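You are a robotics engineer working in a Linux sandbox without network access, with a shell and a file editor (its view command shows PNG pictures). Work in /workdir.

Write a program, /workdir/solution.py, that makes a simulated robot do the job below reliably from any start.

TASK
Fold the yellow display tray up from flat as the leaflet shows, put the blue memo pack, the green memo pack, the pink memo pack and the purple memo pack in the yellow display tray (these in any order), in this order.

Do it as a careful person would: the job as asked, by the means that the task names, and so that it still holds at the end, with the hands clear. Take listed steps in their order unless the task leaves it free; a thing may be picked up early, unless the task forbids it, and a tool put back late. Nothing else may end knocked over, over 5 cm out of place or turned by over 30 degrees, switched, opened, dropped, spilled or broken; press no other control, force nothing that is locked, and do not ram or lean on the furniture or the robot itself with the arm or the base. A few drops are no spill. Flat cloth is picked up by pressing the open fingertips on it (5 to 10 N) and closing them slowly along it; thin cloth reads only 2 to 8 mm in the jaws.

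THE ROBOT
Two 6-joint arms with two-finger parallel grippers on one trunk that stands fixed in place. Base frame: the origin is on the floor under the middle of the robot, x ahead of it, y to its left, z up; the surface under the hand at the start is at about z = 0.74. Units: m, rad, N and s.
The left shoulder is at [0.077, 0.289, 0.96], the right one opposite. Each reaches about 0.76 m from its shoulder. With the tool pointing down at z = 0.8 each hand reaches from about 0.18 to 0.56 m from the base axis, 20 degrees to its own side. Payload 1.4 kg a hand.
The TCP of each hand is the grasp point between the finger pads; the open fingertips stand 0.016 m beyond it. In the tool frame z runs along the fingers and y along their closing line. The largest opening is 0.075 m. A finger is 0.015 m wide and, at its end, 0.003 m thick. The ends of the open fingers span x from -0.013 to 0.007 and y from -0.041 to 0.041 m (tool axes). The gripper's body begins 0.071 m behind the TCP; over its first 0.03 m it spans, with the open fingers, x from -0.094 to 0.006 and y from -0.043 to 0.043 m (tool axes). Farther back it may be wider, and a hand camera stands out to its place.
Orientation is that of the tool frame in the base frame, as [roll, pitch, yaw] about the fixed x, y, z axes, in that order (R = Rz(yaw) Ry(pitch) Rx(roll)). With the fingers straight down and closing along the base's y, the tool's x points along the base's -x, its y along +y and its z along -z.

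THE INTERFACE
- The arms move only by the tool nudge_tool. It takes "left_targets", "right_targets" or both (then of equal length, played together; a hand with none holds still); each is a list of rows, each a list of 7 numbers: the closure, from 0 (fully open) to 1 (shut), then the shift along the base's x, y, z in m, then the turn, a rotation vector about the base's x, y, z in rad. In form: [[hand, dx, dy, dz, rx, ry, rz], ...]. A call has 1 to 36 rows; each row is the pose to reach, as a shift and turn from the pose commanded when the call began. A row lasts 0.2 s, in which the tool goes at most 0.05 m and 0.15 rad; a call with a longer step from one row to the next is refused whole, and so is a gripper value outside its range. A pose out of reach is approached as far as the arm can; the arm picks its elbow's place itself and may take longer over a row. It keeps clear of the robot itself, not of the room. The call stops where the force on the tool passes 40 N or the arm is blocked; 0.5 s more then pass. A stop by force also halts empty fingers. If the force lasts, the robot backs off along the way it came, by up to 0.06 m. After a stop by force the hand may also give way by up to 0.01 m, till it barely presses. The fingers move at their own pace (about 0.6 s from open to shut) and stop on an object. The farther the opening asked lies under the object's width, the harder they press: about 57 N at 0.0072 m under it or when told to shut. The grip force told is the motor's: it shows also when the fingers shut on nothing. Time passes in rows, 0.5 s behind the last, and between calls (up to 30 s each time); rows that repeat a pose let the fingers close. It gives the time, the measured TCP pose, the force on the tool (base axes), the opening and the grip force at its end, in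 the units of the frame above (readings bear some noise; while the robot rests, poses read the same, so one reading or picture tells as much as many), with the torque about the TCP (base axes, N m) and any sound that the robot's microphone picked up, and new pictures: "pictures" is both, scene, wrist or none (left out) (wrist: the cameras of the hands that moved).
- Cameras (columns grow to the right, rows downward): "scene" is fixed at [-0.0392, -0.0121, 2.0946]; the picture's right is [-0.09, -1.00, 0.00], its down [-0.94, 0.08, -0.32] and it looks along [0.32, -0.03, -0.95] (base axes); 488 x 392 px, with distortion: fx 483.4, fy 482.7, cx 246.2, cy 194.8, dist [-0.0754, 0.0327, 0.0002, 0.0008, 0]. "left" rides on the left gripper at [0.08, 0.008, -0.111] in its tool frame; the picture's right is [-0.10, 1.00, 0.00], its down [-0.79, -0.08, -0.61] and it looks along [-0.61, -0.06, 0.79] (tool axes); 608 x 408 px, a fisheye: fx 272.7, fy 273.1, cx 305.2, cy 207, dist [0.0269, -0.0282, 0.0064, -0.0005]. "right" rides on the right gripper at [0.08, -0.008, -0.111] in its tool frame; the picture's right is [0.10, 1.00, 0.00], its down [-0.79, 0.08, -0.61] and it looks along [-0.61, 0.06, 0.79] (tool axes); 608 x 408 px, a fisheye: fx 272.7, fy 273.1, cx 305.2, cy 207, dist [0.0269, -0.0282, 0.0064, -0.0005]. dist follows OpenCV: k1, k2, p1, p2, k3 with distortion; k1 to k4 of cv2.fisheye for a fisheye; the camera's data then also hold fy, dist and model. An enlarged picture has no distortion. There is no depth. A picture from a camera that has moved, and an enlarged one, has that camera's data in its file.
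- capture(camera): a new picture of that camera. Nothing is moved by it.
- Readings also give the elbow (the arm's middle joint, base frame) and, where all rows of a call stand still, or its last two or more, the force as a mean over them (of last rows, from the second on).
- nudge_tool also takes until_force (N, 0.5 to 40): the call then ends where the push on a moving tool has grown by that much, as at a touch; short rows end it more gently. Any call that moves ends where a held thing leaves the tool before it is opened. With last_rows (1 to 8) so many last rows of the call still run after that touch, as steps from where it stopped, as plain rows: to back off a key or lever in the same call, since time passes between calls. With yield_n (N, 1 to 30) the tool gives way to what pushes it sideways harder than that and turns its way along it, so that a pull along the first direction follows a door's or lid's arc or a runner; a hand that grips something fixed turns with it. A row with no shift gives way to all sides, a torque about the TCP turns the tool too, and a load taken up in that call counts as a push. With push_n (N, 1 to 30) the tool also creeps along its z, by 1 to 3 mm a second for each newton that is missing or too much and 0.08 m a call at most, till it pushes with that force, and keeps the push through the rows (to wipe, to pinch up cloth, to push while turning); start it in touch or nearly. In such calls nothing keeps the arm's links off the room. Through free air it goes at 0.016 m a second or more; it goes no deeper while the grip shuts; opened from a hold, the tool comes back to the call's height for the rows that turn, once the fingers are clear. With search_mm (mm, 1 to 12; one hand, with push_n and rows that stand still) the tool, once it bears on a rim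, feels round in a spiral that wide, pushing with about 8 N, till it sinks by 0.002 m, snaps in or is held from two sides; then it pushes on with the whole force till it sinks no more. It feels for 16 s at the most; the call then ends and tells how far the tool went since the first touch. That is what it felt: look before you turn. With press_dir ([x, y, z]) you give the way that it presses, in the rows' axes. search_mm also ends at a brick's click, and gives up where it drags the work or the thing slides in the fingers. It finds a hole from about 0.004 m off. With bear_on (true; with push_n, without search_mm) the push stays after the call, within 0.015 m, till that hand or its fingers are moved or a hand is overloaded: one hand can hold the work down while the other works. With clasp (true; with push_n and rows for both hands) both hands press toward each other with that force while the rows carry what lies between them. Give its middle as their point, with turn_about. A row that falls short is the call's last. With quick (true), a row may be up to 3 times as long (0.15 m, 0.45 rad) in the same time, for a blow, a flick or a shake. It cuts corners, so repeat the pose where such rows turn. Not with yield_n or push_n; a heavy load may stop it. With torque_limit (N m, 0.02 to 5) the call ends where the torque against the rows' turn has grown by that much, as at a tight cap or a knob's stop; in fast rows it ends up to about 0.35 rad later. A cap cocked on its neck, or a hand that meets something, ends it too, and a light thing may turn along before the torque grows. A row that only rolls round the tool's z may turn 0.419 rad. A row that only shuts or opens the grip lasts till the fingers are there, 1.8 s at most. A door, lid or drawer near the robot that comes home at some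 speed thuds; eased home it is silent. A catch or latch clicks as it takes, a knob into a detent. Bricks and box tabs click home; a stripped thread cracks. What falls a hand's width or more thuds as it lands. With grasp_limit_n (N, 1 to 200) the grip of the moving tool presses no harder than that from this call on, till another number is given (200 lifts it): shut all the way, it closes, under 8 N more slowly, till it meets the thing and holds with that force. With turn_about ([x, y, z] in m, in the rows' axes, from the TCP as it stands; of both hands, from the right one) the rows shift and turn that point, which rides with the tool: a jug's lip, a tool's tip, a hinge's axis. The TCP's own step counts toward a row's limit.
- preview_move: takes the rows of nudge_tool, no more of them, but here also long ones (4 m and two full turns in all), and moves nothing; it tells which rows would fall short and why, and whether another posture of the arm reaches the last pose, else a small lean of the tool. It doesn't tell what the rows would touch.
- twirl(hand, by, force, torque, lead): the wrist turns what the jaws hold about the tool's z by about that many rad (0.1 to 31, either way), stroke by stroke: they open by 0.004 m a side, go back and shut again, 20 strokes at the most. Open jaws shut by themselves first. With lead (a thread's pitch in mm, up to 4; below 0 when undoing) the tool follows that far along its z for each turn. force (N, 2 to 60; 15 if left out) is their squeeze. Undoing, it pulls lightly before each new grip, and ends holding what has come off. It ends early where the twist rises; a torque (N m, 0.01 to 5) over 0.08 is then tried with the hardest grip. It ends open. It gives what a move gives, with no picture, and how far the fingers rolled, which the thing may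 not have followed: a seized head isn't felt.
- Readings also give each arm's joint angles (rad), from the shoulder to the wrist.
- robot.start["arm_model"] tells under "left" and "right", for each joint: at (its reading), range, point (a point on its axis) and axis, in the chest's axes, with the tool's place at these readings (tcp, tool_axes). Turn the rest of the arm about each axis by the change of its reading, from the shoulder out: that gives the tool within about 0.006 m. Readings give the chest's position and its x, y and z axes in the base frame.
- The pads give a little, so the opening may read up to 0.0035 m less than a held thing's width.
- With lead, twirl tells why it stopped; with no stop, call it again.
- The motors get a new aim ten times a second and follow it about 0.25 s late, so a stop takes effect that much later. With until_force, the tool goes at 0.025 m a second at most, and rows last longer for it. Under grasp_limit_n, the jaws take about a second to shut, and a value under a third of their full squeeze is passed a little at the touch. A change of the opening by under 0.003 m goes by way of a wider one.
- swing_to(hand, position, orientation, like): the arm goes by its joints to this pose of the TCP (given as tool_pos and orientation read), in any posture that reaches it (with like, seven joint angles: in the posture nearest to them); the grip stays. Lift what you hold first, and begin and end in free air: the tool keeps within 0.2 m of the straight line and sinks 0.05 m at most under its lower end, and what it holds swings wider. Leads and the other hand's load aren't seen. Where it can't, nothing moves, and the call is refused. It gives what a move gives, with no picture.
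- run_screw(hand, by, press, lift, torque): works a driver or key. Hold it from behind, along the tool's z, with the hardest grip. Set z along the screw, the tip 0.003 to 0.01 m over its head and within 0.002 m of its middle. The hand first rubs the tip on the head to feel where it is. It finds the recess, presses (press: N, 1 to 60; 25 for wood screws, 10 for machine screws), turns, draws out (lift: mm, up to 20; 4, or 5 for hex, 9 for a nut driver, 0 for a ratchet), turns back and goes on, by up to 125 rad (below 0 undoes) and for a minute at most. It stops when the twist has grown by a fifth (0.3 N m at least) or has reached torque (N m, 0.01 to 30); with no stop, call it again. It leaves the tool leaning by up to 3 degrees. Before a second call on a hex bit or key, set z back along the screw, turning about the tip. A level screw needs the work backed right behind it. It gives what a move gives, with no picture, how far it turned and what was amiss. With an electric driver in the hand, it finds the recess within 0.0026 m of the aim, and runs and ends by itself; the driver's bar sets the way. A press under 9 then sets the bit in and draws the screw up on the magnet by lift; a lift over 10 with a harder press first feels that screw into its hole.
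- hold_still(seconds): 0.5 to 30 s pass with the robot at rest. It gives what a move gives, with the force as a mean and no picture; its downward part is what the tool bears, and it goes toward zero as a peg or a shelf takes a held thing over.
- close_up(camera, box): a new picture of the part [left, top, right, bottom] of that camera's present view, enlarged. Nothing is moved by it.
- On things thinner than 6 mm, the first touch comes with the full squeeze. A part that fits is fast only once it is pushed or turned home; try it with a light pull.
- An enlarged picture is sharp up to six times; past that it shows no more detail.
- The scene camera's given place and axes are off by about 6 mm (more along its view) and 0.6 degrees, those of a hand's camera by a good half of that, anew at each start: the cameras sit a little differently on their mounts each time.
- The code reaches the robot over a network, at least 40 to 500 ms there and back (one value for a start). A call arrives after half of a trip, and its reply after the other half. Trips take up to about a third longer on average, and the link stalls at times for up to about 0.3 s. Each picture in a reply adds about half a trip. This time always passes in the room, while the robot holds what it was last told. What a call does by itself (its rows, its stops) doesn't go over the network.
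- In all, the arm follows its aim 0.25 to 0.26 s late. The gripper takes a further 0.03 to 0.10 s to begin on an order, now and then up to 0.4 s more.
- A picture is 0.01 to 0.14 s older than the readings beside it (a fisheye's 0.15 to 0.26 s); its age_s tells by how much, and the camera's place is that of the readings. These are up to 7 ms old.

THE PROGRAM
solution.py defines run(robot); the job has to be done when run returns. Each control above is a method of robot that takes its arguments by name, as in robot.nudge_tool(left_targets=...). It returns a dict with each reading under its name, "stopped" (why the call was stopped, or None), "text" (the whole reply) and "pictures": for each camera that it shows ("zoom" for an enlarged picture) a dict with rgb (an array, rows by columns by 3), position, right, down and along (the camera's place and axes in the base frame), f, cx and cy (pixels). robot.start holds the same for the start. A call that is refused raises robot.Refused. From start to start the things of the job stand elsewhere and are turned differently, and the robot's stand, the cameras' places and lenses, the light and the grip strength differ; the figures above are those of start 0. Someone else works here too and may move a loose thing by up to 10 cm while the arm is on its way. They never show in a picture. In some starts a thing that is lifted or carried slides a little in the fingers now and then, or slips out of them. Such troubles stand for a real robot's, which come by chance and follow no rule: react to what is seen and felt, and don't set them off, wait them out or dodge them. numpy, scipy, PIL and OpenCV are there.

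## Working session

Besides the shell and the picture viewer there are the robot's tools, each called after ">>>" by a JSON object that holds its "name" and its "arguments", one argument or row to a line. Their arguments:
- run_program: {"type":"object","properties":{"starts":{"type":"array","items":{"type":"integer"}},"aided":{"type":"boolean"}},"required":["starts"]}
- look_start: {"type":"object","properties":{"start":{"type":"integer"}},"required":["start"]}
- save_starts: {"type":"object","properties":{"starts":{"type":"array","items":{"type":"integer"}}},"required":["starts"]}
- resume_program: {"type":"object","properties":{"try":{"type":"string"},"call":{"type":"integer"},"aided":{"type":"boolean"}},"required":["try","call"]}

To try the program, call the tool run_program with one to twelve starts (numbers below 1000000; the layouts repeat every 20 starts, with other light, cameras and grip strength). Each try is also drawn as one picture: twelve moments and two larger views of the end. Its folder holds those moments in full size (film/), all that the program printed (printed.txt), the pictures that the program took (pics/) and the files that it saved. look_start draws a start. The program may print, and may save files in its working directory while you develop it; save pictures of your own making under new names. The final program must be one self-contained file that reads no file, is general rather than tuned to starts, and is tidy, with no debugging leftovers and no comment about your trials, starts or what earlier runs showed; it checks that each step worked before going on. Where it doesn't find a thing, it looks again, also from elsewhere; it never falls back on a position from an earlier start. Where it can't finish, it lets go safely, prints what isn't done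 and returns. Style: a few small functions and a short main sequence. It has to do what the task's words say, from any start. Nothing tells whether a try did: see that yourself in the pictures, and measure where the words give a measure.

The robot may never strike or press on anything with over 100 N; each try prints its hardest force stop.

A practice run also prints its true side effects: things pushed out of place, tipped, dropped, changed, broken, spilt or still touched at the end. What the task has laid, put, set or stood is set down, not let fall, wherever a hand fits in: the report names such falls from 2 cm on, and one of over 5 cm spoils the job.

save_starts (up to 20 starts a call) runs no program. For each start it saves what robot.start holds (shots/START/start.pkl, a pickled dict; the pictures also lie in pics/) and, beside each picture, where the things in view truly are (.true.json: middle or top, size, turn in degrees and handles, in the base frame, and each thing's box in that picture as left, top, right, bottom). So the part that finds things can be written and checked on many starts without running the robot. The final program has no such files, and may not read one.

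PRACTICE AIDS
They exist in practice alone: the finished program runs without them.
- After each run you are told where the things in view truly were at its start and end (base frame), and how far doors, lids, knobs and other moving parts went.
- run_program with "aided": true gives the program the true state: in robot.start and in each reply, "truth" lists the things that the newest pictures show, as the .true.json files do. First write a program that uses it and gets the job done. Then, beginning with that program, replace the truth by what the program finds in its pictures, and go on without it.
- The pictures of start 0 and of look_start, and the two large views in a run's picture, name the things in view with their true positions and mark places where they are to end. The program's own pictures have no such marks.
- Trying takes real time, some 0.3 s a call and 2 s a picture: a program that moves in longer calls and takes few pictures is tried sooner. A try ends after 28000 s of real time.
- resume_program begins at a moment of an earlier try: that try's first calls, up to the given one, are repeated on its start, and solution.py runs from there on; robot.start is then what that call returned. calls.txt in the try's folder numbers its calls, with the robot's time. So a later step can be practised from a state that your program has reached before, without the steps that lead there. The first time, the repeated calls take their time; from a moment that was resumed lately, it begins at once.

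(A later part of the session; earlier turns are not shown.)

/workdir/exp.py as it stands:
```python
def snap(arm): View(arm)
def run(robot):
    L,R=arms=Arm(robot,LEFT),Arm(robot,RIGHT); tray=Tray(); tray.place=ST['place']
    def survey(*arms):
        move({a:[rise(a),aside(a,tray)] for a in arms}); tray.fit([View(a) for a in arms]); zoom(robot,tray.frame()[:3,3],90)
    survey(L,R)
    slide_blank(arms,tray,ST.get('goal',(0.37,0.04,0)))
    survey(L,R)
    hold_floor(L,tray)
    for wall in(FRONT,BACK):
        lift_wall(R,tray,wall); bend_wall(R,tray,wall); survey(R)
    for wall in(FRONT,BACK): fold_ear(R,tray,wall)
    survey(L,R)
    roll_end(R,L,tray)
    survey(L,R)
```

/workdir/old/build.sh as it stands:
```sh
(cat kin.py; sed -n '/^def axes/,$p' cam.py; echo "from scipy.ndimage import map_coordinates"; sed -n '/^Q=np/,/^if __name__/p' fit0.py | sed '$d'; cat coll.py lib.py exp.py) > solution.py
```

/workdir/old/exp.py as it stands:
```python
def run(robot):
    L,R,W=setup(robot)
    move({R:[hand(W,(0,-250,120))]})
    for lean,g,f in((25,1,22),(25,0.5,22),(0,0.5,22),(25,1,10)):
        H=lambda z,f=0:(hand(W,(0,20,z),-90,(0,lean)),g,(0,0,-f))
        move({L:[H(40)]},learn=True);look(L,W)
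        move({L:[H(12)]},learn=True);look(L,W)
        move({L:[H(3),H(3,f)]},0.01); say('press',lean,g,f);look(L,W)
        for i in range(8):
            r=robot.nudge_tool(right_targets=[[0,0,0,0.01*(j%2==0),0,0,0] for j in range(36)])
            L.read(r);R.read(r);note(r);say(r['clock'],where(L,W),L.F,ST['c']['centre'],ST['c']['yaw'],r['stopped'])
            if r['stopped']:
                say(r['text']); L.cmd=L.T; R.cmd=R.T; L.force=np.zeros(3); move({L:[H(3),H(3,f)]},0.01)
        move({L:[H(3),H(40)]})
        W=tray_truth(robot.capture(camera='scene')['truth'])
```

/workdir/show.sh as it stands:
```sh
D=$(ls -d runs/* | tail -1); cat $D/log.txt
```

>>> {"name": "run_program", "arguments": {
  "starts": [16],
  "aided": true
}}

```text
start 16: the program ran to its end; ended at 39 s after 24 calls; force stops 0; side effects: display is still touched; picture: runs/023_start16/film.png
truly, at the start (base frame, m): yellow display tray middle [0.447, 0.046, 0.741], turned -110.0 degrees; blue memo pack middle [0.389, 0.402, 0.754], turned 148.0 degrees; yellow display tray inside top [0.451, 0.045, 0.743], turned -110.0 degrees; green memo pack middle [0.572, 0.364, 0.754], turned 176.0 degrees; pink memo pack middle [0.42, -0.288, 0.754], turned 175.0 degrees; purple memo pack middle [0.597, -0.352, 0.754], turned 61.0 degrees; yellow display tray left front ear middle [0.387, 0.238, 0.741], turned to 0.0 degrees (shut 90.0, open 0.0); yellow display tray front wall middle [0.331, 0.088, 0.741], turned to 0.0 degrees (shut 90.0, open 0.0); yellow display tray right front ear middle [0.278, -0.063, 0.741], turned to 0.0 degrees (shut 90.0, open 0.0); yellow display tray right inner wall middle [0.38, -0.139, 0.741], turned to 0.0 degrees (shut 90.0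, open 0.0); yellow display tray right wall top middle [0.389, -0.113, 0.741], turned to 0.0 degrees (shut 90.0, open 0.0); yellow display tray right outer wall middle [0.398, -0.088, 0.741], turned to 0.0 degrees (shut 90.0, open 0.0); yellow display tray left outer wall middle [0.495, 0.181, 0.741], turned to 0.0 degrees (shut 90.0, open 0.0); yellow display tray left wall top middle [0.505, 0.206, 0.741], turned to 0.0 degrees (shut 90.0, open 0.0); yellow display tray left inner wall middle [0.514, 0.232, 0.741], turned to 0.0 degrees (shut 90.0, open 0.0); yellow display tray right back ear middle [0.507, -0.145, 0.741], turned to 0.0 degrees (shut 90.0, open 0.0)
truly, at the end (base frame, m): yellow display tray middle [0.393, 0.036, 0.741], turned -101.0 degrees; blue memo pack middle [0.389, 0.402, 0.754], turned 148.0 degrees; yellow display tray inside top [0.397, 0.035, 0.743], turned -101.0 degrees; green memo pack middle [0.572, 0.364, 0.754], turned 176.0 degrees; pink memo pack middle [0.42, -0.288, 0.754], turned 175.0 degrees; purple memo pack middle [0.597, -0.352, 0.754], turned 61.0 degrees; yellow display tray right front ear middle [0.243, -0.098, 0.741], turned to 0.0 degrees (shut 90.0, open 0.0); yellow display tray left outer wall middle [0.419, 0.176, 0.742], turned to 0.1 degrees (shut 90.0, open 0.0); yellow display tray right wall top middle [0.361, -0.131, 0.742], turned to -0.0 degrees (shut 90.0, open 0.0); yellow display tray right inner wall middle [0.356, -0.157, 0.742], turned to -0.0 degrees (shut 90.0, open 0.0); yellow display tray left wall top middle [0.424, 0.203, 0.742], turned to -0.0 degrees (shut 90.0, open 0.0); yellow display tray right outer wall middle [0.366, -0.104, 0.742], turned to 0.1 degrees (shut 90.0, open 0.0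); yellow display tray front wall middle [0.272, 0.059, 0.742], turned to 0.0 degrees (shut 90.0, open 0.0); yellow display tray left inner wall middle [0.429, 0.23, 0.742], turned to -0.0 degrees (shut 90.0, open 0.0); yellow display tray back wall middle [0.514, 0.013, 0.742], turned to 0.1 degrees (shut 90.0, open 0.0); yellow display tray left front ear middle [0.303, 0.216, 0.742], turned to 0.1 degrees (shut 90.0, open 0.0)
truly, parts that move: yellow display tray left front ear turns from 90 (shut) to 0 (open) degrees: 0 at the start, 0 to 0.1 on the way, 0.1 at the end; yellow display tray front wall turns from 90 (shut) to 0 (open) degrees: 0 at the start, 0 to 0.1 on the way, 0 at the end; yellow display tray right front ear turns from 90 (shut) to 0 (open) degrees: 0 at the start, 0 to 0 on the way, 0 at the end; yellow display tray right inner wall turns from 90 (shut) to 0 (open) degrees: 0 at the start, 0 to 0 on the way, -0 at the end; yellow display tray right wall top turns from 90 (shut) to 0 (open) degrees: 0 at the start, 0 to 0 on the way, -0 at the end; yellow display tray right outer wall turns from 90 (shut) to 0 (open) degrees: 0 at the start, 0 to 0.1 on the way, 0.1 at the end; yellow display tray left outer wall turns from 90 (shut) to 0 (open) degrees: 0 at the start, 0 to 0.1 on the way, 0.1 at the end; yellow display tray left wall top turns from 90 (shut) to 0 (open) degrees: 0 at the start, 0 to 0 on the way, -0 at the end
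EXC
```

```bash
cd /workdir && sh show.sh | sed 's/ off .*//' | tail -n +5
```

```text
8 slide_blank:426 L[-117.   48.   40.] e[-0.  2.  0.] F[-1.  1. -3.] w0.0 R[ -52. -144.   38.] e[ 0. -1. -2.] F[ 1. -0. -2.] w0.0 T[394.  37. -10.] z0 t0 
   fit [9, 10] l 347 343 d [-36.7 -15.5  -2.7] [391.  48.  -8.] 
11 survey:648 L[-21. 171. 172.] e[-1.  1.  2.] F[-4.  0. -1.] w75.0 R[ -21. -170.  170.] e[-1.  0.  0.] F[-1.  0. -2.] w74.9 T[394.  37. -10.] z0 t0 
   fit [12, 13] l 463 452 d [-3.6 -1.8  2.2] [394.  46.  -8.] 
15 hold_floor:436 L[-1. 47. 39.] e[-1.  2. -1.] F[-0.  0.  2.] w0.0 T[394.  37. -10.] z0 t0 
   fit [16] l 153 153 d [ 4.4 -0.1  0.3] [392.  48.  -8.] 
17 hold_floor:438 L[-5. 46. -4.] e[-5.  1. -6.] F[ 3.  1. 23.] w0.0 T[394.  37. -10.] z0 t0 
18 lift_wall:448 R[-124. -185.   35.] e[-1. -2.  0.] F[0. 1. 2.] w45.0 (l[399.  95.] [ 1.  1. 20.]) T[394.  37. -10.] z0 t0 
   fit [19] r 179 177 d [ 4.  -5.1  0.5] [390.  49.  -8.] 
20 lift_wall:450 R[-122. -185.   13.] e[ 1. -2.  1.] F[2. 1. 1.] w45.0 (l[399.  95.] [ 1.  1. 20.]) T[394.  37. -10.] z0 t0 
   fit [21] r 169 165 d [ 0.1  0.5 -0.6] [390.  49.  -8.] 
22 lift_wall:452 R[-125. -185.    0.] e[-2. -2.  1.] F[ 0. -0. 14.] w45.0 (l[399.  95.] [ 1.  2. 21.]) T[394.  37. -10.] z0 t0 
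23 lift_wall:453 R[-122. -185.    0.] e[ 1. -2.  0.] F[-2. -5. 11.] w37.1 (l[399.  95.] [ 1.  2. 21.]) T[394.  37. -10.] z0 t0 
  !! 24 nudge_tool ['stopped in row 11 (right hand): the held thing left the tool; the commanded pose is now the measured one']
24 lift_wall:454 R[-115. -181.    5.] e[-7.  2. -9.] F[ 3.  1. -1.] w19.4 (l[399.  93.] [-0. -0.  3.]) T[393.  36. -11.] z0 t0 
Traceback (most recent call last):
  File "solution.py", line 639, in run
    try: f(Spy(robot))
         ~^^^^^^^^^^^^
  File "solution.py", line 654, in run
    lift_wall(R,tray,wall); bend_wall(R,tray,wall); survey(R)
    ~~~~~~~~~^^^^^^^^^^^^^
  File "solution.py", line 454, in lift_wall
    move({arm: [key(angle, opening=0) for angle in np.linspace(0, top, 10)]}, 8)
    ~~~~^^^^^^^^^^^^^^^^^^^^^^^^^^^^^^^^^^^^^^^^^^^^^^^^^^^^^^^^^^^^^^^^^^^^^^^^
  File "solution.py", line 613, in move
    try: _move(plans,*a,**kw)
         ~~~~~^^^^^^^^^^^^^^^
  File "solution.py", line 194, in move
    send({arm: rows[arm][first:first + 36] for arm in plans}, squeeze)
    ~~~~^^^^^^^^^^^^^^^^^^^^^^^^^^^^^^^^^^^^^^^^^^^^^^^^^^^^^^^^^^^^^^
  File "solution.py", line 208, in send
    raise Trouble(reply['stopped'] or 'a pose was out of reach')
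<run_path>.Trouble: stopped in row 11 (right hand): the held thing left the tool; the commanded pose is now the measured one
```

```bash
cd /workdir && ls && cat build.sh show.sh && wc -l src/* dev.py exp.py
```

```text
ba.py
build.sh
cam.py
coll.py
dev.py
dry.py
ed.py
exp.py
exp_fold.py
exp_wall.py
fit0.py
fr.py
kin.py
lib.py
mont.py
off.py
old
pics
pics.py
reach.py
rect.py
runs
shots
show.sh
solution.py
src
start0
t1.py
t2.py
tab.py
top.py
v
if [ "$1" = final ]; then cat src/*.py > solution.py; else (cat src/*.py dev.py exp.py; echo 'run=devrun(run)') > solution.py; fi
D=$(ls -d runs/* | tail -1); cat $D/log.txt
   85 src/1_geom.py
  132 src/2_arm.py
  174 src/3_tray.py
  157 src/5_fold.py
   95 dev.py
   15 exp.py
  658 total
```

```bash
cd /workdir && cat src/1_geom.py src/2_arm.py
```

```text
"""Folds the display tray up from its flat blank and puts the four memo packs in it.

Tray axes: u runs from the front wall to the back wall, v to the left, z up from the table.
Places on the tray are given in mm and degrees, everything else in m and rad.
"""
from collections import namedtuple

import cv2
import numpy as np
from scipy.ndimage import map_coordinates
from scipy.spatial.transform import Rotation

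TABLE = 0.74
DOWN = np.diag([-1.0, 1.0, -1.0])
UP = np.array([0.0, 0.0, 1.0])
FRONT, BACK, RIGHT, LEFT = -1, 1, -1, 1


class Trouble(Exception):
    """A step did not go as planned."""


# ---------------------------------------------------------------- geometry

def mm(*values):
    return np.array(values, float) / 1000


def rot(vector):
    return cv2.Rodrigues(np.array(vector, float))[0]


def pose(position, axes=np.eye(3)):
    frame = np.eye(4)
    frame[:3, :3], frame[:3, 3] = axes, position
    return frame


def on_table(x, y, turn):
    return pose([x, y, TABLE], rot(UP * turn))


def about(point, vector):
    """The turn by a rotation vector about a point."""
    axes = rot(vector)
    return pose(point - axes @ point, axes)


def apply(frame, points):
    return points @ frame[:3, :3].T + frame[:3, 3]


def change(a, b):
    """Shift and rotation vector that lead from frame a to frame b."""
    return np.r_[b[:3, 3] - a[:3, 3], Rotation.from_matrix(b[:3, :3] @ a[:3, :3].T).as_rotvec()]


def between(a, b, share):
    step = change(a, b) * share
    return pose(a[:3, 3] + step[:3], rot(step[3:]) @ a[:3, :3])


def strides(a, b, shift, turn):
    """How many steps of this size lie between two frames."""
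    step = change(a, b)
    return max(np.linalg.norm(step[:3]) / shift, np.linalg.norm(step[3:]) / turn)


def unit(vectors):
    return vectors / (np.linalg.norm(vectors, axis=-1, keepdims=True) + 1e-12)


def cos_sin(degrees):
    return np.cos(np.radians(degrees)), np.sin(np.radians(degrees))


def square_axes(columns):
    left, _, right = np.linalg.svd(np.array(columns, float).T)
    return left @ right


def camera_frame(picture):
    return pose(picture['position'], square_axes([picture[name] for name in ('right', 'down', 'along')]))


# ---------------------------------------------------------------- moving the soft arms

JOINTS = [0, 1, 3, 4, 5, 6]
STIFFNESS = np.array([80, 80, 80, 10, 10, 10.0])
DROOP = mm(0, -4, -3, 1, 0, 0)
WIDEST = 75
TIP = 16

Key = namedtuple('Key', 'frame opening force')


class Arm:
    """One arm: its kinematics, its readings and what it was last told."""

    def __init__(self, robot, side):
        self.robot, self.side, self.name = robot, side, 'left' if side == LEFT else 'right'
        model, chest = robot.start['arm_model'][self.name], np.array(robot.start['chest position'])
        self.rest, self.limits = np.array(model['at'])[JOINTS], np.array(model['range'])[JOINTS]
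        self.points, self.axes = np.array(model['point'])[JOINTS] + chest, unit(np.array(model['axis'])[JOINTS])
        self.tool = pose(model['tcp'] + chest, square_axes(model['tool_axes']))
        self.offset = np.zeros(6)        # true joint angles less the read ones
        self.mount = np.zeros(3)         # true place of the camera less the given one, in tool axes
        self.read(robot.start)
        self.restart(self.reading)
        self.camera = np.linalg.inv(self.reading) @ camera_frame(robot.start['pictures'][self.name])

    def read(self, reply):
        axes = Rotation.from_euler('xyz', reply[self.name + '_orientation']).as_matrix()
        self.reading = pose(reply[self.name + '_tool_pos'], axes)
        self.joints = self.inverse(self.reading, np.array(reply[self.name + '_joint angles'])[JOINTS])[0]
        self.width = reply[self.name + '_grip_width'] * 1000

    def restart(self, commanded):
        self.commanded, self.way = commanded, np.zeros(6)
        self.key = Key(self.frame(), self.width, np.zeros(3))

    def forward(self, joints):
        """Tool frame and Jacobian at these joint angles."""
        frame, points, axes = np.eye(4), [], []
        for point, axis, angle in zip(self.points, self.axes, joints - self.rest):
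            points.append(apply(frame, point))
            axes.append(frame[:3, :3] @ axis)
            frame = frame @ about(point, axis * angle)
        frame = frame @ self.tool
        return frame, np.hstack([np.cross(axes, frame[:3, 3] - points), axes]).T

    def inverse(self, goal, joints):
        """Joint angles for a tool frame, and whether they reach it."""
        for _ in range(40):
            frame, jacobian = self.forward(joints)
            error = change(frame, goal)
            if np.abs(error).max() < 1e-5:
                return joints, True
            step = np.linalg.solve(jacobian.T @ jacobian + 1e-6 * np.eye(6), jacobian.T @ error)
            joints = np.clip(joints + step * min(1, 0.4 / np.abs(step).max()), *self.limits.T)
        return joints, False

    def frame(self):
        """Where the tool truly is."""
        return self.forward(self.joints + self.offset)[0]

    def commands(self, keys):
        """Frames to command so that the tool, despite friction and softness, follows the keys."""
        joints = last = self.joints + self.offset
        for key in keys:
            joints = self.inverse(key.frame, joints)[0]
            frame, jacobian = self.forward(joints)
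            moving = np.abs(joints - last) > 0.0015
            self.way, last = np.where(moving, np.sign(joints - last), self.way), np.where(moving, joints, last)
            stretch = np.linalg.norm((apply(frame, mm(-44, 0, -220)) - self.points[0])[:2])
            lead = self.way * mm(7, 2 + 62 * stretch, 17, 18, 21, 14) + DROOP + key.force @ jacobian[:3] / STIFFNESS
            yield self.forward(np.clip(joints - self.offset + lead, *(self.limits + [0.01, -0.01]).T))[0]

    def at(self, frame, place, yaw=0, lean=(0, 0), opening=0, force=(0, 0, 0), pad=0):
        """The key that puts the fingertips at a place in a frame.

        All is told as for the right hand and mirrored for the left one. lean tips the hand's body toward +u and
        +v; pad (1 or -1) means the tip of the finger on that side of the tool's y instead of the middle.
        """
        flip = np.array([1, -self.side, 1])
        axes = rot(np.radians([self.side * lean[1], lean[0], 0])) @ rot(UP * np.radians(-self.side * yaw)) @ DOWN
        tool = pose(mm(*place) * flip - axes @ (mm(0, pad * opening / 2, TIP) * flip), axes)
        return Key(frame @ tool, opening, frame[:3, :3] @ (force * flip))


def fill_in(plans, step):
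    """Short, equally many steps through the keys of each arm."""
    paths = {arm: [arm.key] for arm in plans}
    for keys in zip(*plans.values()):
        pairs = [(paths[arm][-1], key) for arm, key in zip(plans, keys)]
        count = 1 + int(max(max(strides(a.frame, b.frame, step / 1000, 0.09), np.linalg.norm(b.force - a.force) / 3,
                                abs(b.opening - a.opening) / 2 / step) for a, b in pairs))
        for path, (a, b) in zip(paths.values(), pairs):
            path += [Key(between(a.frame, b.frame, s), a.opening + (b.opening - a.opening) * s,
                         a.force + (b.force - a.force) * s) for s in np.arange(1, count + 1) / count]
    return {arm: path[1:] + path[-1:] * 2 for arm, path in paths.items()}


def move(plans, step=25, squeeze=None):
    """Takes one or both arms through their keys, step mm a row; squeeze limits the grip's force."""
    paths = fill_in(plans, step)
    rows = {arm: [(arm.commanded, 0)] for arm in plans}
    for index, frames in enumerate(zip(*(arm.commands(path) for arm, path in paths.items()))):
        count = 1 + int(max(strides(rows[arm][-1][0], frame, 0.048, 0.125) for arm, frame in zip(plans, frames)))
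        for arm, frame in zip(plans, frames):
            closure = np.clip(1 - paths[arm][index].opening / WIDEST, 0, 1)
            rows[arm] += [(between(rows[arm][-1][0], frame, s), closure) for s in np.arange(1, count + 1) / count]
    for first in range(1, len(rows[arm]), 36):
        send({arm: rows[arm][first:first + 36] for arm in plans}, squeeze)
    for arm in plans:
        arm.key = plans[arm][-1]


def send(rows, squeeze):
    call = {'grasp_limit_n': squeeze} if squeeze else {}
    for arm, part in rows.items():
        call[arm.name + '_targets'] = [np.r_[closure, change(arm.commanded, frame)].tolist() for frame, closure in part]
    reply = arm.robot.nudge_tool(**call)
    for arm, part in rows.items():
        arm.commanded = part[-1][0]
        arm.read(reply)
    if reply['stopped'] or 'out of reach' in reply['text']:
        raise Trouble(reply['stopped'] or 'a pose was out of reach')


def grip(arm, opening, squeeze=200):
    """Opens or shuts the fingers where the hand is and tells the width between them."""
    arm.key = arm.key._replace(opening=opening)
    move({arm: [arm.key] * 5}, squeeze=squeeze)
    return arm.width
```

```bash
cd /workdir && cat src/3_tray.py src/5_fold.py
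```

```text
# ---------------------------------------------------------------- pictures

class View:
    """A new picture from an arm's camera."""

    def __init__(self, arm):
        self.arm, self.lens = arm, arm.robot.capture(camera=arm.name)['pictures'][arm.name]
        arm.joints = arm.inverse(camera_frame(self.lens) @ np.linalg.inv(arm.camera), arm.joints)[0]
        self.joints, self.in_tool = arm.joints, pose(arm.mount) @ arm.camera
        self.rgb = np.asarray(self.lens['rgb'], np.float32)

    def camera(self, offset=None):
        return self.arm.forward(self.joints + (self.arm.offset if offset is None else offset))[0] @ self.in_tool

    def pixels(self, points, camera=None):
        """Where points of the base frame appear through the fisheye lens."""
        local = apply(np.linalg.inv(self.camera() if camera is None else camera), points)
        angle = np.arctan2(np.linalg.norm(local[..., :2], axis=-1), local[..., 2])
        radius = angle * np.polyval(np.r_[self.lens['dist'][::-1], 1], np.minimum(angle, 1.6) ** 2)
        focal, middle = [self.lens['f'], self.lens['fy']], [self.lens['cx'], self.lens['cy']]
        return unit(local[..., :2]) * radius[..., None] * focal + middle

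    def colours(self, pixels):
        """Red, green and blue at these pixels; black outside the picture."""
        return [map_coordinates(self.rgb[..., c], [pixels[..., 1], pixels[..., 0]], order=1) for c in range(3)]


def is_card(red, green, blue):
    return (red - blue > 0.35 * (red + blue + 20)) & (red > green) & (green > 0.55 * red)


def is_table(red, green, blue):
    return green - red > 0.08 * (green + red + 10)


# ---------------------------------------------------------------- the tray

THICK = 3
WALL_HINGE, WALL_EDGE, EAR_HINGE, END_HINGE = 99, 147.5, 115.5, 118

Panel = namedtuple('Panel', 'parent hinge axis outline')


def blank_panels():
    """The panels of the flat blank by name. Each outline ends where its hinge begins."""
    def panel(parent, hinge, outline, signs):
        outline = np.c_[mm(*outline) * signs, np.full(len(outline), THICK / 2000)]
        hinge = np.r_[mm(*hinge) * signs, THICK / 2000]
        return Panel(parent, hinge, unit(np.cross(hinge, UP)), outline)

    def both_halves(half):
        return half + [(-u, v) for u, v in half[::-1]]

    wall = [(WALL_HINGE, EAR_HINGE), (WALL_EDGE, EAR_HINGE), (WALL_EDGE, -EAR_HINGE), (WALL_HINGE, -EAR_HINGE)]
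    ear = [(145, EAR_HINGE), (140.6, 186.5), (130, 210.2), (106.7, 210.2), (102.7, 206.4), (102.7, EAR_HINGE)]
    inner = [(96.4, 174), (93.7, 219.6), (70, 219.6), (68, 223), (38, 223), (36, 219.6)]
    panels = {'floor': panel(None, (0, 0), both_halves([(WALL_HINGE, -END_HINGE), (WALL_HINGE, END_HINGE)]), 1)}
    for a in (-1, 1):
        panels['wall', a] = panel('floor', (WALL_HINGE, 0), wall, (a, 1))
        for b in (-1, 1):
            panels['ear', a, b] = panel(('wall', a), (0, EAR_HINGE), ear, (a, b))
        panels['outer', a] = panel('floor', (0, END_HINGE), both_halves([(101, END_HINGE), (101, 166)]), (1, a))
        panels['top', a] = panel(('outer', a), (0, 166), both_halves([(96.7, 166), (96.7, 174)]), (1, a))
        panels['inner', a] = panel(('top', a), (0, 174), both_halves(inner), (1, a))
    return panels


def rim_points(panel):
    """Points round a panel's outline and the directions that point out of it."""
    corners, points, outward = panel.outline, [], []
    sense = np.sign(np.cross(corners, np.roll(corners, -1, 0))[:, 2].sum())
    for a, b in zip(corners, np.roll(corners, -1, 0)):
        count = max(1, int(np.linalg.norm(b - a) / 0.005))
        points += [a + (b - a) * s for s in (np.arange(count) + 0.5) / count]
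        outward += [sense * unit(np.cross(b - a, UP))] * count
    return np.array(points), np.array(outward)


PANELS = blank_panels()
HINGES = list(PANELS)[1:]
RIM, RIM_OUT = (np.vstack(part) for part in zip(*map(rim_points, PANELS.values())))
RIM_PANEL = np.concatenate([[i] * len(rim_points(panel)[0]) for i, panel in enumerate(PANELS.values())])


def panel_frames(place, angles):
    """For each panel, the frame that takes it from the flat blank to where it is."""
    frames = {'floor': on_table(*place)}
    for name, angle in zip(HINGES, angles):
        panel = PANELS[name]
        frames[name] = frames[panel.parent] @ about(panel.hinge, panel.axis * np.radians(angle))
    return np.array(list(frames.values()))


def placed(frames, points):
    return np.einsum('nij,nj->ni', frames[:, :3, :3], points) + frames[:, :3, 3]


def silhouette(view, frames):
    """The rim points that should stand out against the table: their panels, places, pixels and normals."""
    frames, camera = frames[RIM_PANEL], view.camera()
    facing = (unit(camera[:3, 3] - placed(frames, RIM)) * frames[:, :3, 2]).sum(1)
    points = RIM + np.outer(np.sign(facing), UP) * THICK / 2000
    pixels, out, along = (view.pixels(placed(frames, points + shift / 1000), camera)
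                          for shift in (0, RIM_OUT, np.cross(UP, RIM_OUT)))
    normals = unit((along - pixels)[:, ::-1] * [1, -1])
    normals *= np.sign((normals * (out - pixels)).sum(1))[:, None]
    covered = np.zeros(view.rgb.shape[:2], np.uint8)
    for index in range(len(PANELS)):
        cv2.fillPoly(covered, [pixels[RIM_PANEL == index].round().astype(np.int32)], 1)
    free = map_coordinates(covered, (pixels + 3 * normals).T[::-1], order=0, cval=1) == 0
    free &= np.abs(facing) > 0.1
    return RIM_PANEL[free], points[free], pixels[free], normals[free]


def card_edges(view, pixels, normals, reach):
    """Looks along each normal for the step from card to table. Tells where it is found, and at which pixel."""
    offsets = np.arange(-reach - 4, reach + 4.1, 0.5)
    colours = view.colours(pixels[:, None] + offsets[:, None] * normals[:, None])
    card, table, red = is_card(*colours), is_table(*colours), colours[0]
    drop = red[:, 6:-10] - red[:, 10:-6]
    score = np.where(card[:, 2:-14] & (table[:, 16:] | table[:, 12:-4]), drop / (red[:, 2:-14] + 20), 0)
    row, best = np.arange(len(pixels)), (score * (1 - 0.5 * np.abs(offsets[8:-8]) / reach)).argmax(1)
    best = best.clip(1, drop.shape[1] - 2)
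    before, peak, after = (drop[row, best + k] for k in (-1, 0, 1))
    fine = np.clip(0.5 * (before - after) / (before - 2 * peak + after - 1e-6), -1, 1)
    return score[row, best] > 0.15, pixels + (offsets[8:-8][best] + fine / 2)[:, None] * normals


def robust_step(misfit, state, prior, spread, scale):
    """One Gauss-Newton step on misfit(state), deaf to outliers and held to the prior."""
    errors = misfit(state)
    slopes = np.array([(misfit(state + step) - errors) * 1000 for step in np.diag(spread) / 1000]).T
    step = np.zeros(len(state))
    for width in (4, 2, 1, 1, 1):
        weighted = slopes.T / (1 + ((errors + slopes @ step) / scale / width) ** 2) / (1 + scale) ** 2
        step = -np.linalg.solve(weighted @ slopes + np.eye(len(state)), weighted @ errors + (state - prior) / spread)
    return state + step * spread


class Tray:
    """Where the tray lies (x, y, turn) and how far each hinge is folded, in degrees."""

    def __init__(self):
        self.place, self.angles = np.zeros(3), dict.fromkeys(HINGES, 0.0)

    def frame(self):
        return on_table(*self.place)

    def fit(self, views, reaches=(24, 16, 10, 6, 3, 3)):
        """Fits the tray's place, its angles and the arms' offsets to its outline in the views."""
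        count = len(HINGES)
        prior = state = np.concatenate([self.place, list(self.angles.values())] + [v.arm.offset for v in views])
        spread = np.r_[0.006, 0.006, 0.03, [4 if abs(angle) > 3 else 0.2 for angle in self.angles.values()],
                       [0.01, 0.01, 0.01, 0.02, 0.02, 0.02] * len(views)]
        for reach in reaches:
            marks = []
            for view in views:
                panels, points, pixels, normals = silhouette(view, panel_frames(self.place, self.angles.values()))
                found, edges = card_edges(view, pixels, normals, reach)
                marks.append((view, panels[found], points[found], edges[found], normals[found]))

            def misfit(state):
                frames, offsets = panel_frames(state[:3], state[3:3 + count]), state[3 + count:].reshape(-1, 6)
                return np.concatenate([
                    ((view.pixels(placed(frames[panels], points), view.camera(offset)) - edges) * normals).sum(1)
                    for (view, panels, points, edges, normals), offset in zip(marks, offsets)])

            state = robust_step(misfit, state, prior, spread, reach / 6)
            self.place, self.angles = state[:3], dict(zip(HINGES, state[3:3 + count]))
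            for view, offset in zip(views, state[3 + count:].reshape(-1, 6)):
                view.arm.offset = offset
        return misfit(state)


# ---------------------------------------------------------------- folding

def expect(condition, complaint):
    if not condition:
        raise Trouble(complaint)


def look(arm, tray):
    tray.fit([View(arm)])


def aside(arm, tray):
    """The key from which a hand overlooks its half of the tray, clear of the other hand."""
    return arm.at(tray.frame(), (-20, -170, 170), 60, (-5, -5), WIDEST)


def rise(arm, height=130):
    """The key straight above the hand."""
    frame = arm.key.frame
    return arm.key._replace(frame=pose(UP * max(0, TABLE + height / 1000 - frame[2, 3])) @ frame, force=np.zeros(3))


def slide_blank(arms, tray, place):
    """Presses on the blank with both hands and slides it to a place."""
    def key(arm, place, height, press=0):
        return arm.at(on_table(*place), (-20, -100, height), 60, (-10, -15), 0, (0, 0, -press))

    def dragging(arm):
        keys = [key(arm, at, 3, 6) for at in np.linspace(tray.place, place, 5)]
        pull = 2.5 * unit((keys[-1].frame - keys[0].frame)[:3, 3])
        return [key(arm, tray.place, 3), keys[0]] + [k._replace(force=k.force + pull) for k in keys]

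    move({arm: [key(arm, tray.place, 40)] for arm in arms})
    tray.fit([View(arm) for arm in arms])
    move({arm: dragging(arm) + [key(arm, place, 3), key(arm, place, 40)] for arm in arms}, 8)
    tray.place = np.array(place)
    tray.fit([View(arm) for arm in arms])


def hold_floor(arm, tray):
    """Presses the tray's floor on the table."""
    def key(height, press=0):
        return arm.at(tray.frame(), (0, -45, height), 0, (0, -33), 0, (0, 0, -press))

    move({arm: [key(110), key(40)]})
    look(arm, tray)
    move({arm: [key(3), key(3, 20)]}, 10)


def lift_wall(arm, tray, wall):
    """Pinches a flat ear across its width and turns it, and the wall with it, off the table."""
    def key(angle, height=0, opening=45, press=0):
        frame = tray.frame() @ about(PANELS['wall', wall].hinge, PANELS['wall', wall].axis * np.radians(angle))
        return arm.at(frame, (wall * 123, -183, height), 90, (0, -10), opening, (0, 0, -press))

    top = 50 if wall == FRONT else 72
    move({arm: [key(0, 100), key(0, 35)]})
    look(arm, tray)
    move({arm: [key(0, 12)]}, 10)
    look(arm, tray)
    move({arm: [key(0, 1), key(0, press=8)]}, 5)
    expect(33 < grip(arm, 0, 30) < 41, 'the ear is not between the fingers')
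    move({arm: [key(angle, opening=0) for angle in np.linspace(0, top, 10)]}, 8)
    expect(arm.width > 30, 'the ear slipped')
    grip(arm, 50)
    move({arm: [key(top - 5, 15, 50), key(20, 50, 50)]}, 12)
    tray.angles['wall', wall] = 0.55 * (top - 12)


def bend_wall(arm, tray, wall):
    """Pushes a lifted wall far over, so that it springs back to upright."""
    def key(u, z, lean, push=(0, 0), opening=40):
        force = (wall * push[0], 0, push[1])
        return arm.at(tray.frame(), (wall * u, -40, z), 90, (wall * lean, -28), opening, force, -wall)

    def on_edge(angle, push, preload=0):
        (cos, sin), lean = cos_sin(angle), np.interp(angle, [55, 150], [slope, 5])
        overlap = np.interp(angle, [55, 120], [depth, 14]) * np.array(cos_sin(max(90 - lean, angle)))
        u, z = (WALL_HINGE + 48.5 * cos, 1 + 48.5 * sin) - overlap
        return key(u, z, lean, (-push * sin - preload * cos, push * cos - preload * sin), np.interp(angle, [60, 120], [40, 28]))

    slope = 35 if wall == FRONT else 2
    move({arm: [key(156, 70, slope), key(156, 40, slope)]}, 15)
    look(arm, tray)
    start = tray.angles['wall', wall]
    depth = (48.5 * cos_sin(start)[1] - 3) / cos_sin(slope)[0]
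    move({arm: [key(154, 4, slope), on_edge(start, 0), on_edge(start, 1, 4)]}, 7)
    for part in np.split(np.linspace(start, 140, 13)[1:], 4):
        move({arm: [on_edge(angle, 4, np.interp(angle, [50, 90], [4, 0])) for angle in part]}, 7)
    move({arm: [on_edge(150, 10)] * 5}, 7)
    move({arm: [on_edge(150, 0), on_edge(125, 0), key(90, 65, 5), key(90, 100, 0)]}, 10)
    tray.angles['wall', wall] = 85
    for end in (RIGHT, LEFT):
        tray.angles['ear', wall, end] = -18


def fold_ear(arm, tray, wall):
    """Sweeps an ear round its upright hinge and far over."""
    def key(angle, height=24, push=0):
        cos, sin = cos_sin(angle)
        place = (wall * (WALL_HINGE - 55 * sin + 7 * cos), -EAR_HINGE - 55 * cos - 7 * sin, height)
        yaw = np.clip(wall * (90 - angle), -55, 90)
        return arm.at(tray.frame(), place, yaw, (0, -8), 0, (-wall * push * cos, push * sin, 0))

    start = tray.angles['ear', wall, arm.side] - 22
    move({arm: [key(start, 100), key(start, 70)]})
    look(arm, tray)
    move({arm: [key(angle) for angle in np.linspace(start, 150, 12)] + [key(152, push=2)] * 5}, 12)
    move({arm: [key(125), key(110, 100)]}, 15)
    tray.angles['ear', wall, arm.side] = 82


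def roll_end(arm, helper, tray):
    """Raises an end flap, rolls it over the ears and squeezes it till its tabs are in their slots."""
    def hold(height, opening=0, press=0, tilt=0):
        frame = tray.frame() @ about(mm(WALL_HINGE, helper.side * 150, 0), np.radians(tilt) * np.array([arm.side * 0.35, 1, 0]))
        return helper.at(frame, (-WALL_HINGE - 1, -55, height), 90, (0, -20), opening, (0, 0, -press))

    def key(inward, z, lean, opening=0, push=(0, 0)):
        return arm.at(tray.frame(), (-10, inward - END_HINGE, z), 0, (0, -lean), opening, (0, *push), 1)

    def raised(angle):
        cos, sin = cos_sin(angle)
        return key(-84 * cos - 4 * sin, 84 * sin, 40 - angle / 6, 0, (2 * sin, 2 * cos))

    def rolled(angle, lean, opening):
        cos, sin = cos_sin(angle)
        return key(angle / 25 + 33 * sin - 3 * cos, 56 - angle / 30 + 33 * cos, lean, opening, (4 * cos, -4 * sin))

    move({helper: [hold(120, 40), hold(65, 40)], arm: [key(-118, 110, 30), key(-118, 35, 40)]})
    tray.fit([View(arm), View(helper)])
    move({helper: [hold(22, 40)], arm: [key(-118, 5, 40)]}, 10)
    expect(grip(helper, 0) > 0.5, 'the wall is not between the fingers')
    move({helper: [hold(22, tilt=8)]}, 6)
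    snap(arm)
    move({arm: [key(-90, 5, 40), raised(12)]}, 6)
    snap(arm)
    move({helper: [hold(22), hold(22, press=12)], arm: [raised(17), raised(20)]}, 6)
    snap(arm)
    for part in ((35, 50), (65, 80, 90)):
        move({arm: [raised(angle) for angle in part]}, 8)
        snap(arm)
    for part in (((25, 25, 0), (50, 25, 20)), ((70, 25, 65), (90, 20, 60)), ((105, 15, 52), (120, 10, 42)), ((135, 5, 34), (150, 0, 26))):
        move({arm: [rolled(*k) for k in part]}, 6)
        snap(arm)
    move({arm: [key(10, 16, 0, 12)]}, 4)
    snap(arm)
    grip(arm, 0, 25)
    snap(arm)
    grip(arm, 40)
    move({helper: [hold(22)]})
    grip(helper, 40)
    move({arm: [rise(arm)], helper: [rise(helper)]})
    for name in ('outer', 'top', 'inner'):
        tray.angles[name, arm.side] = 90
```

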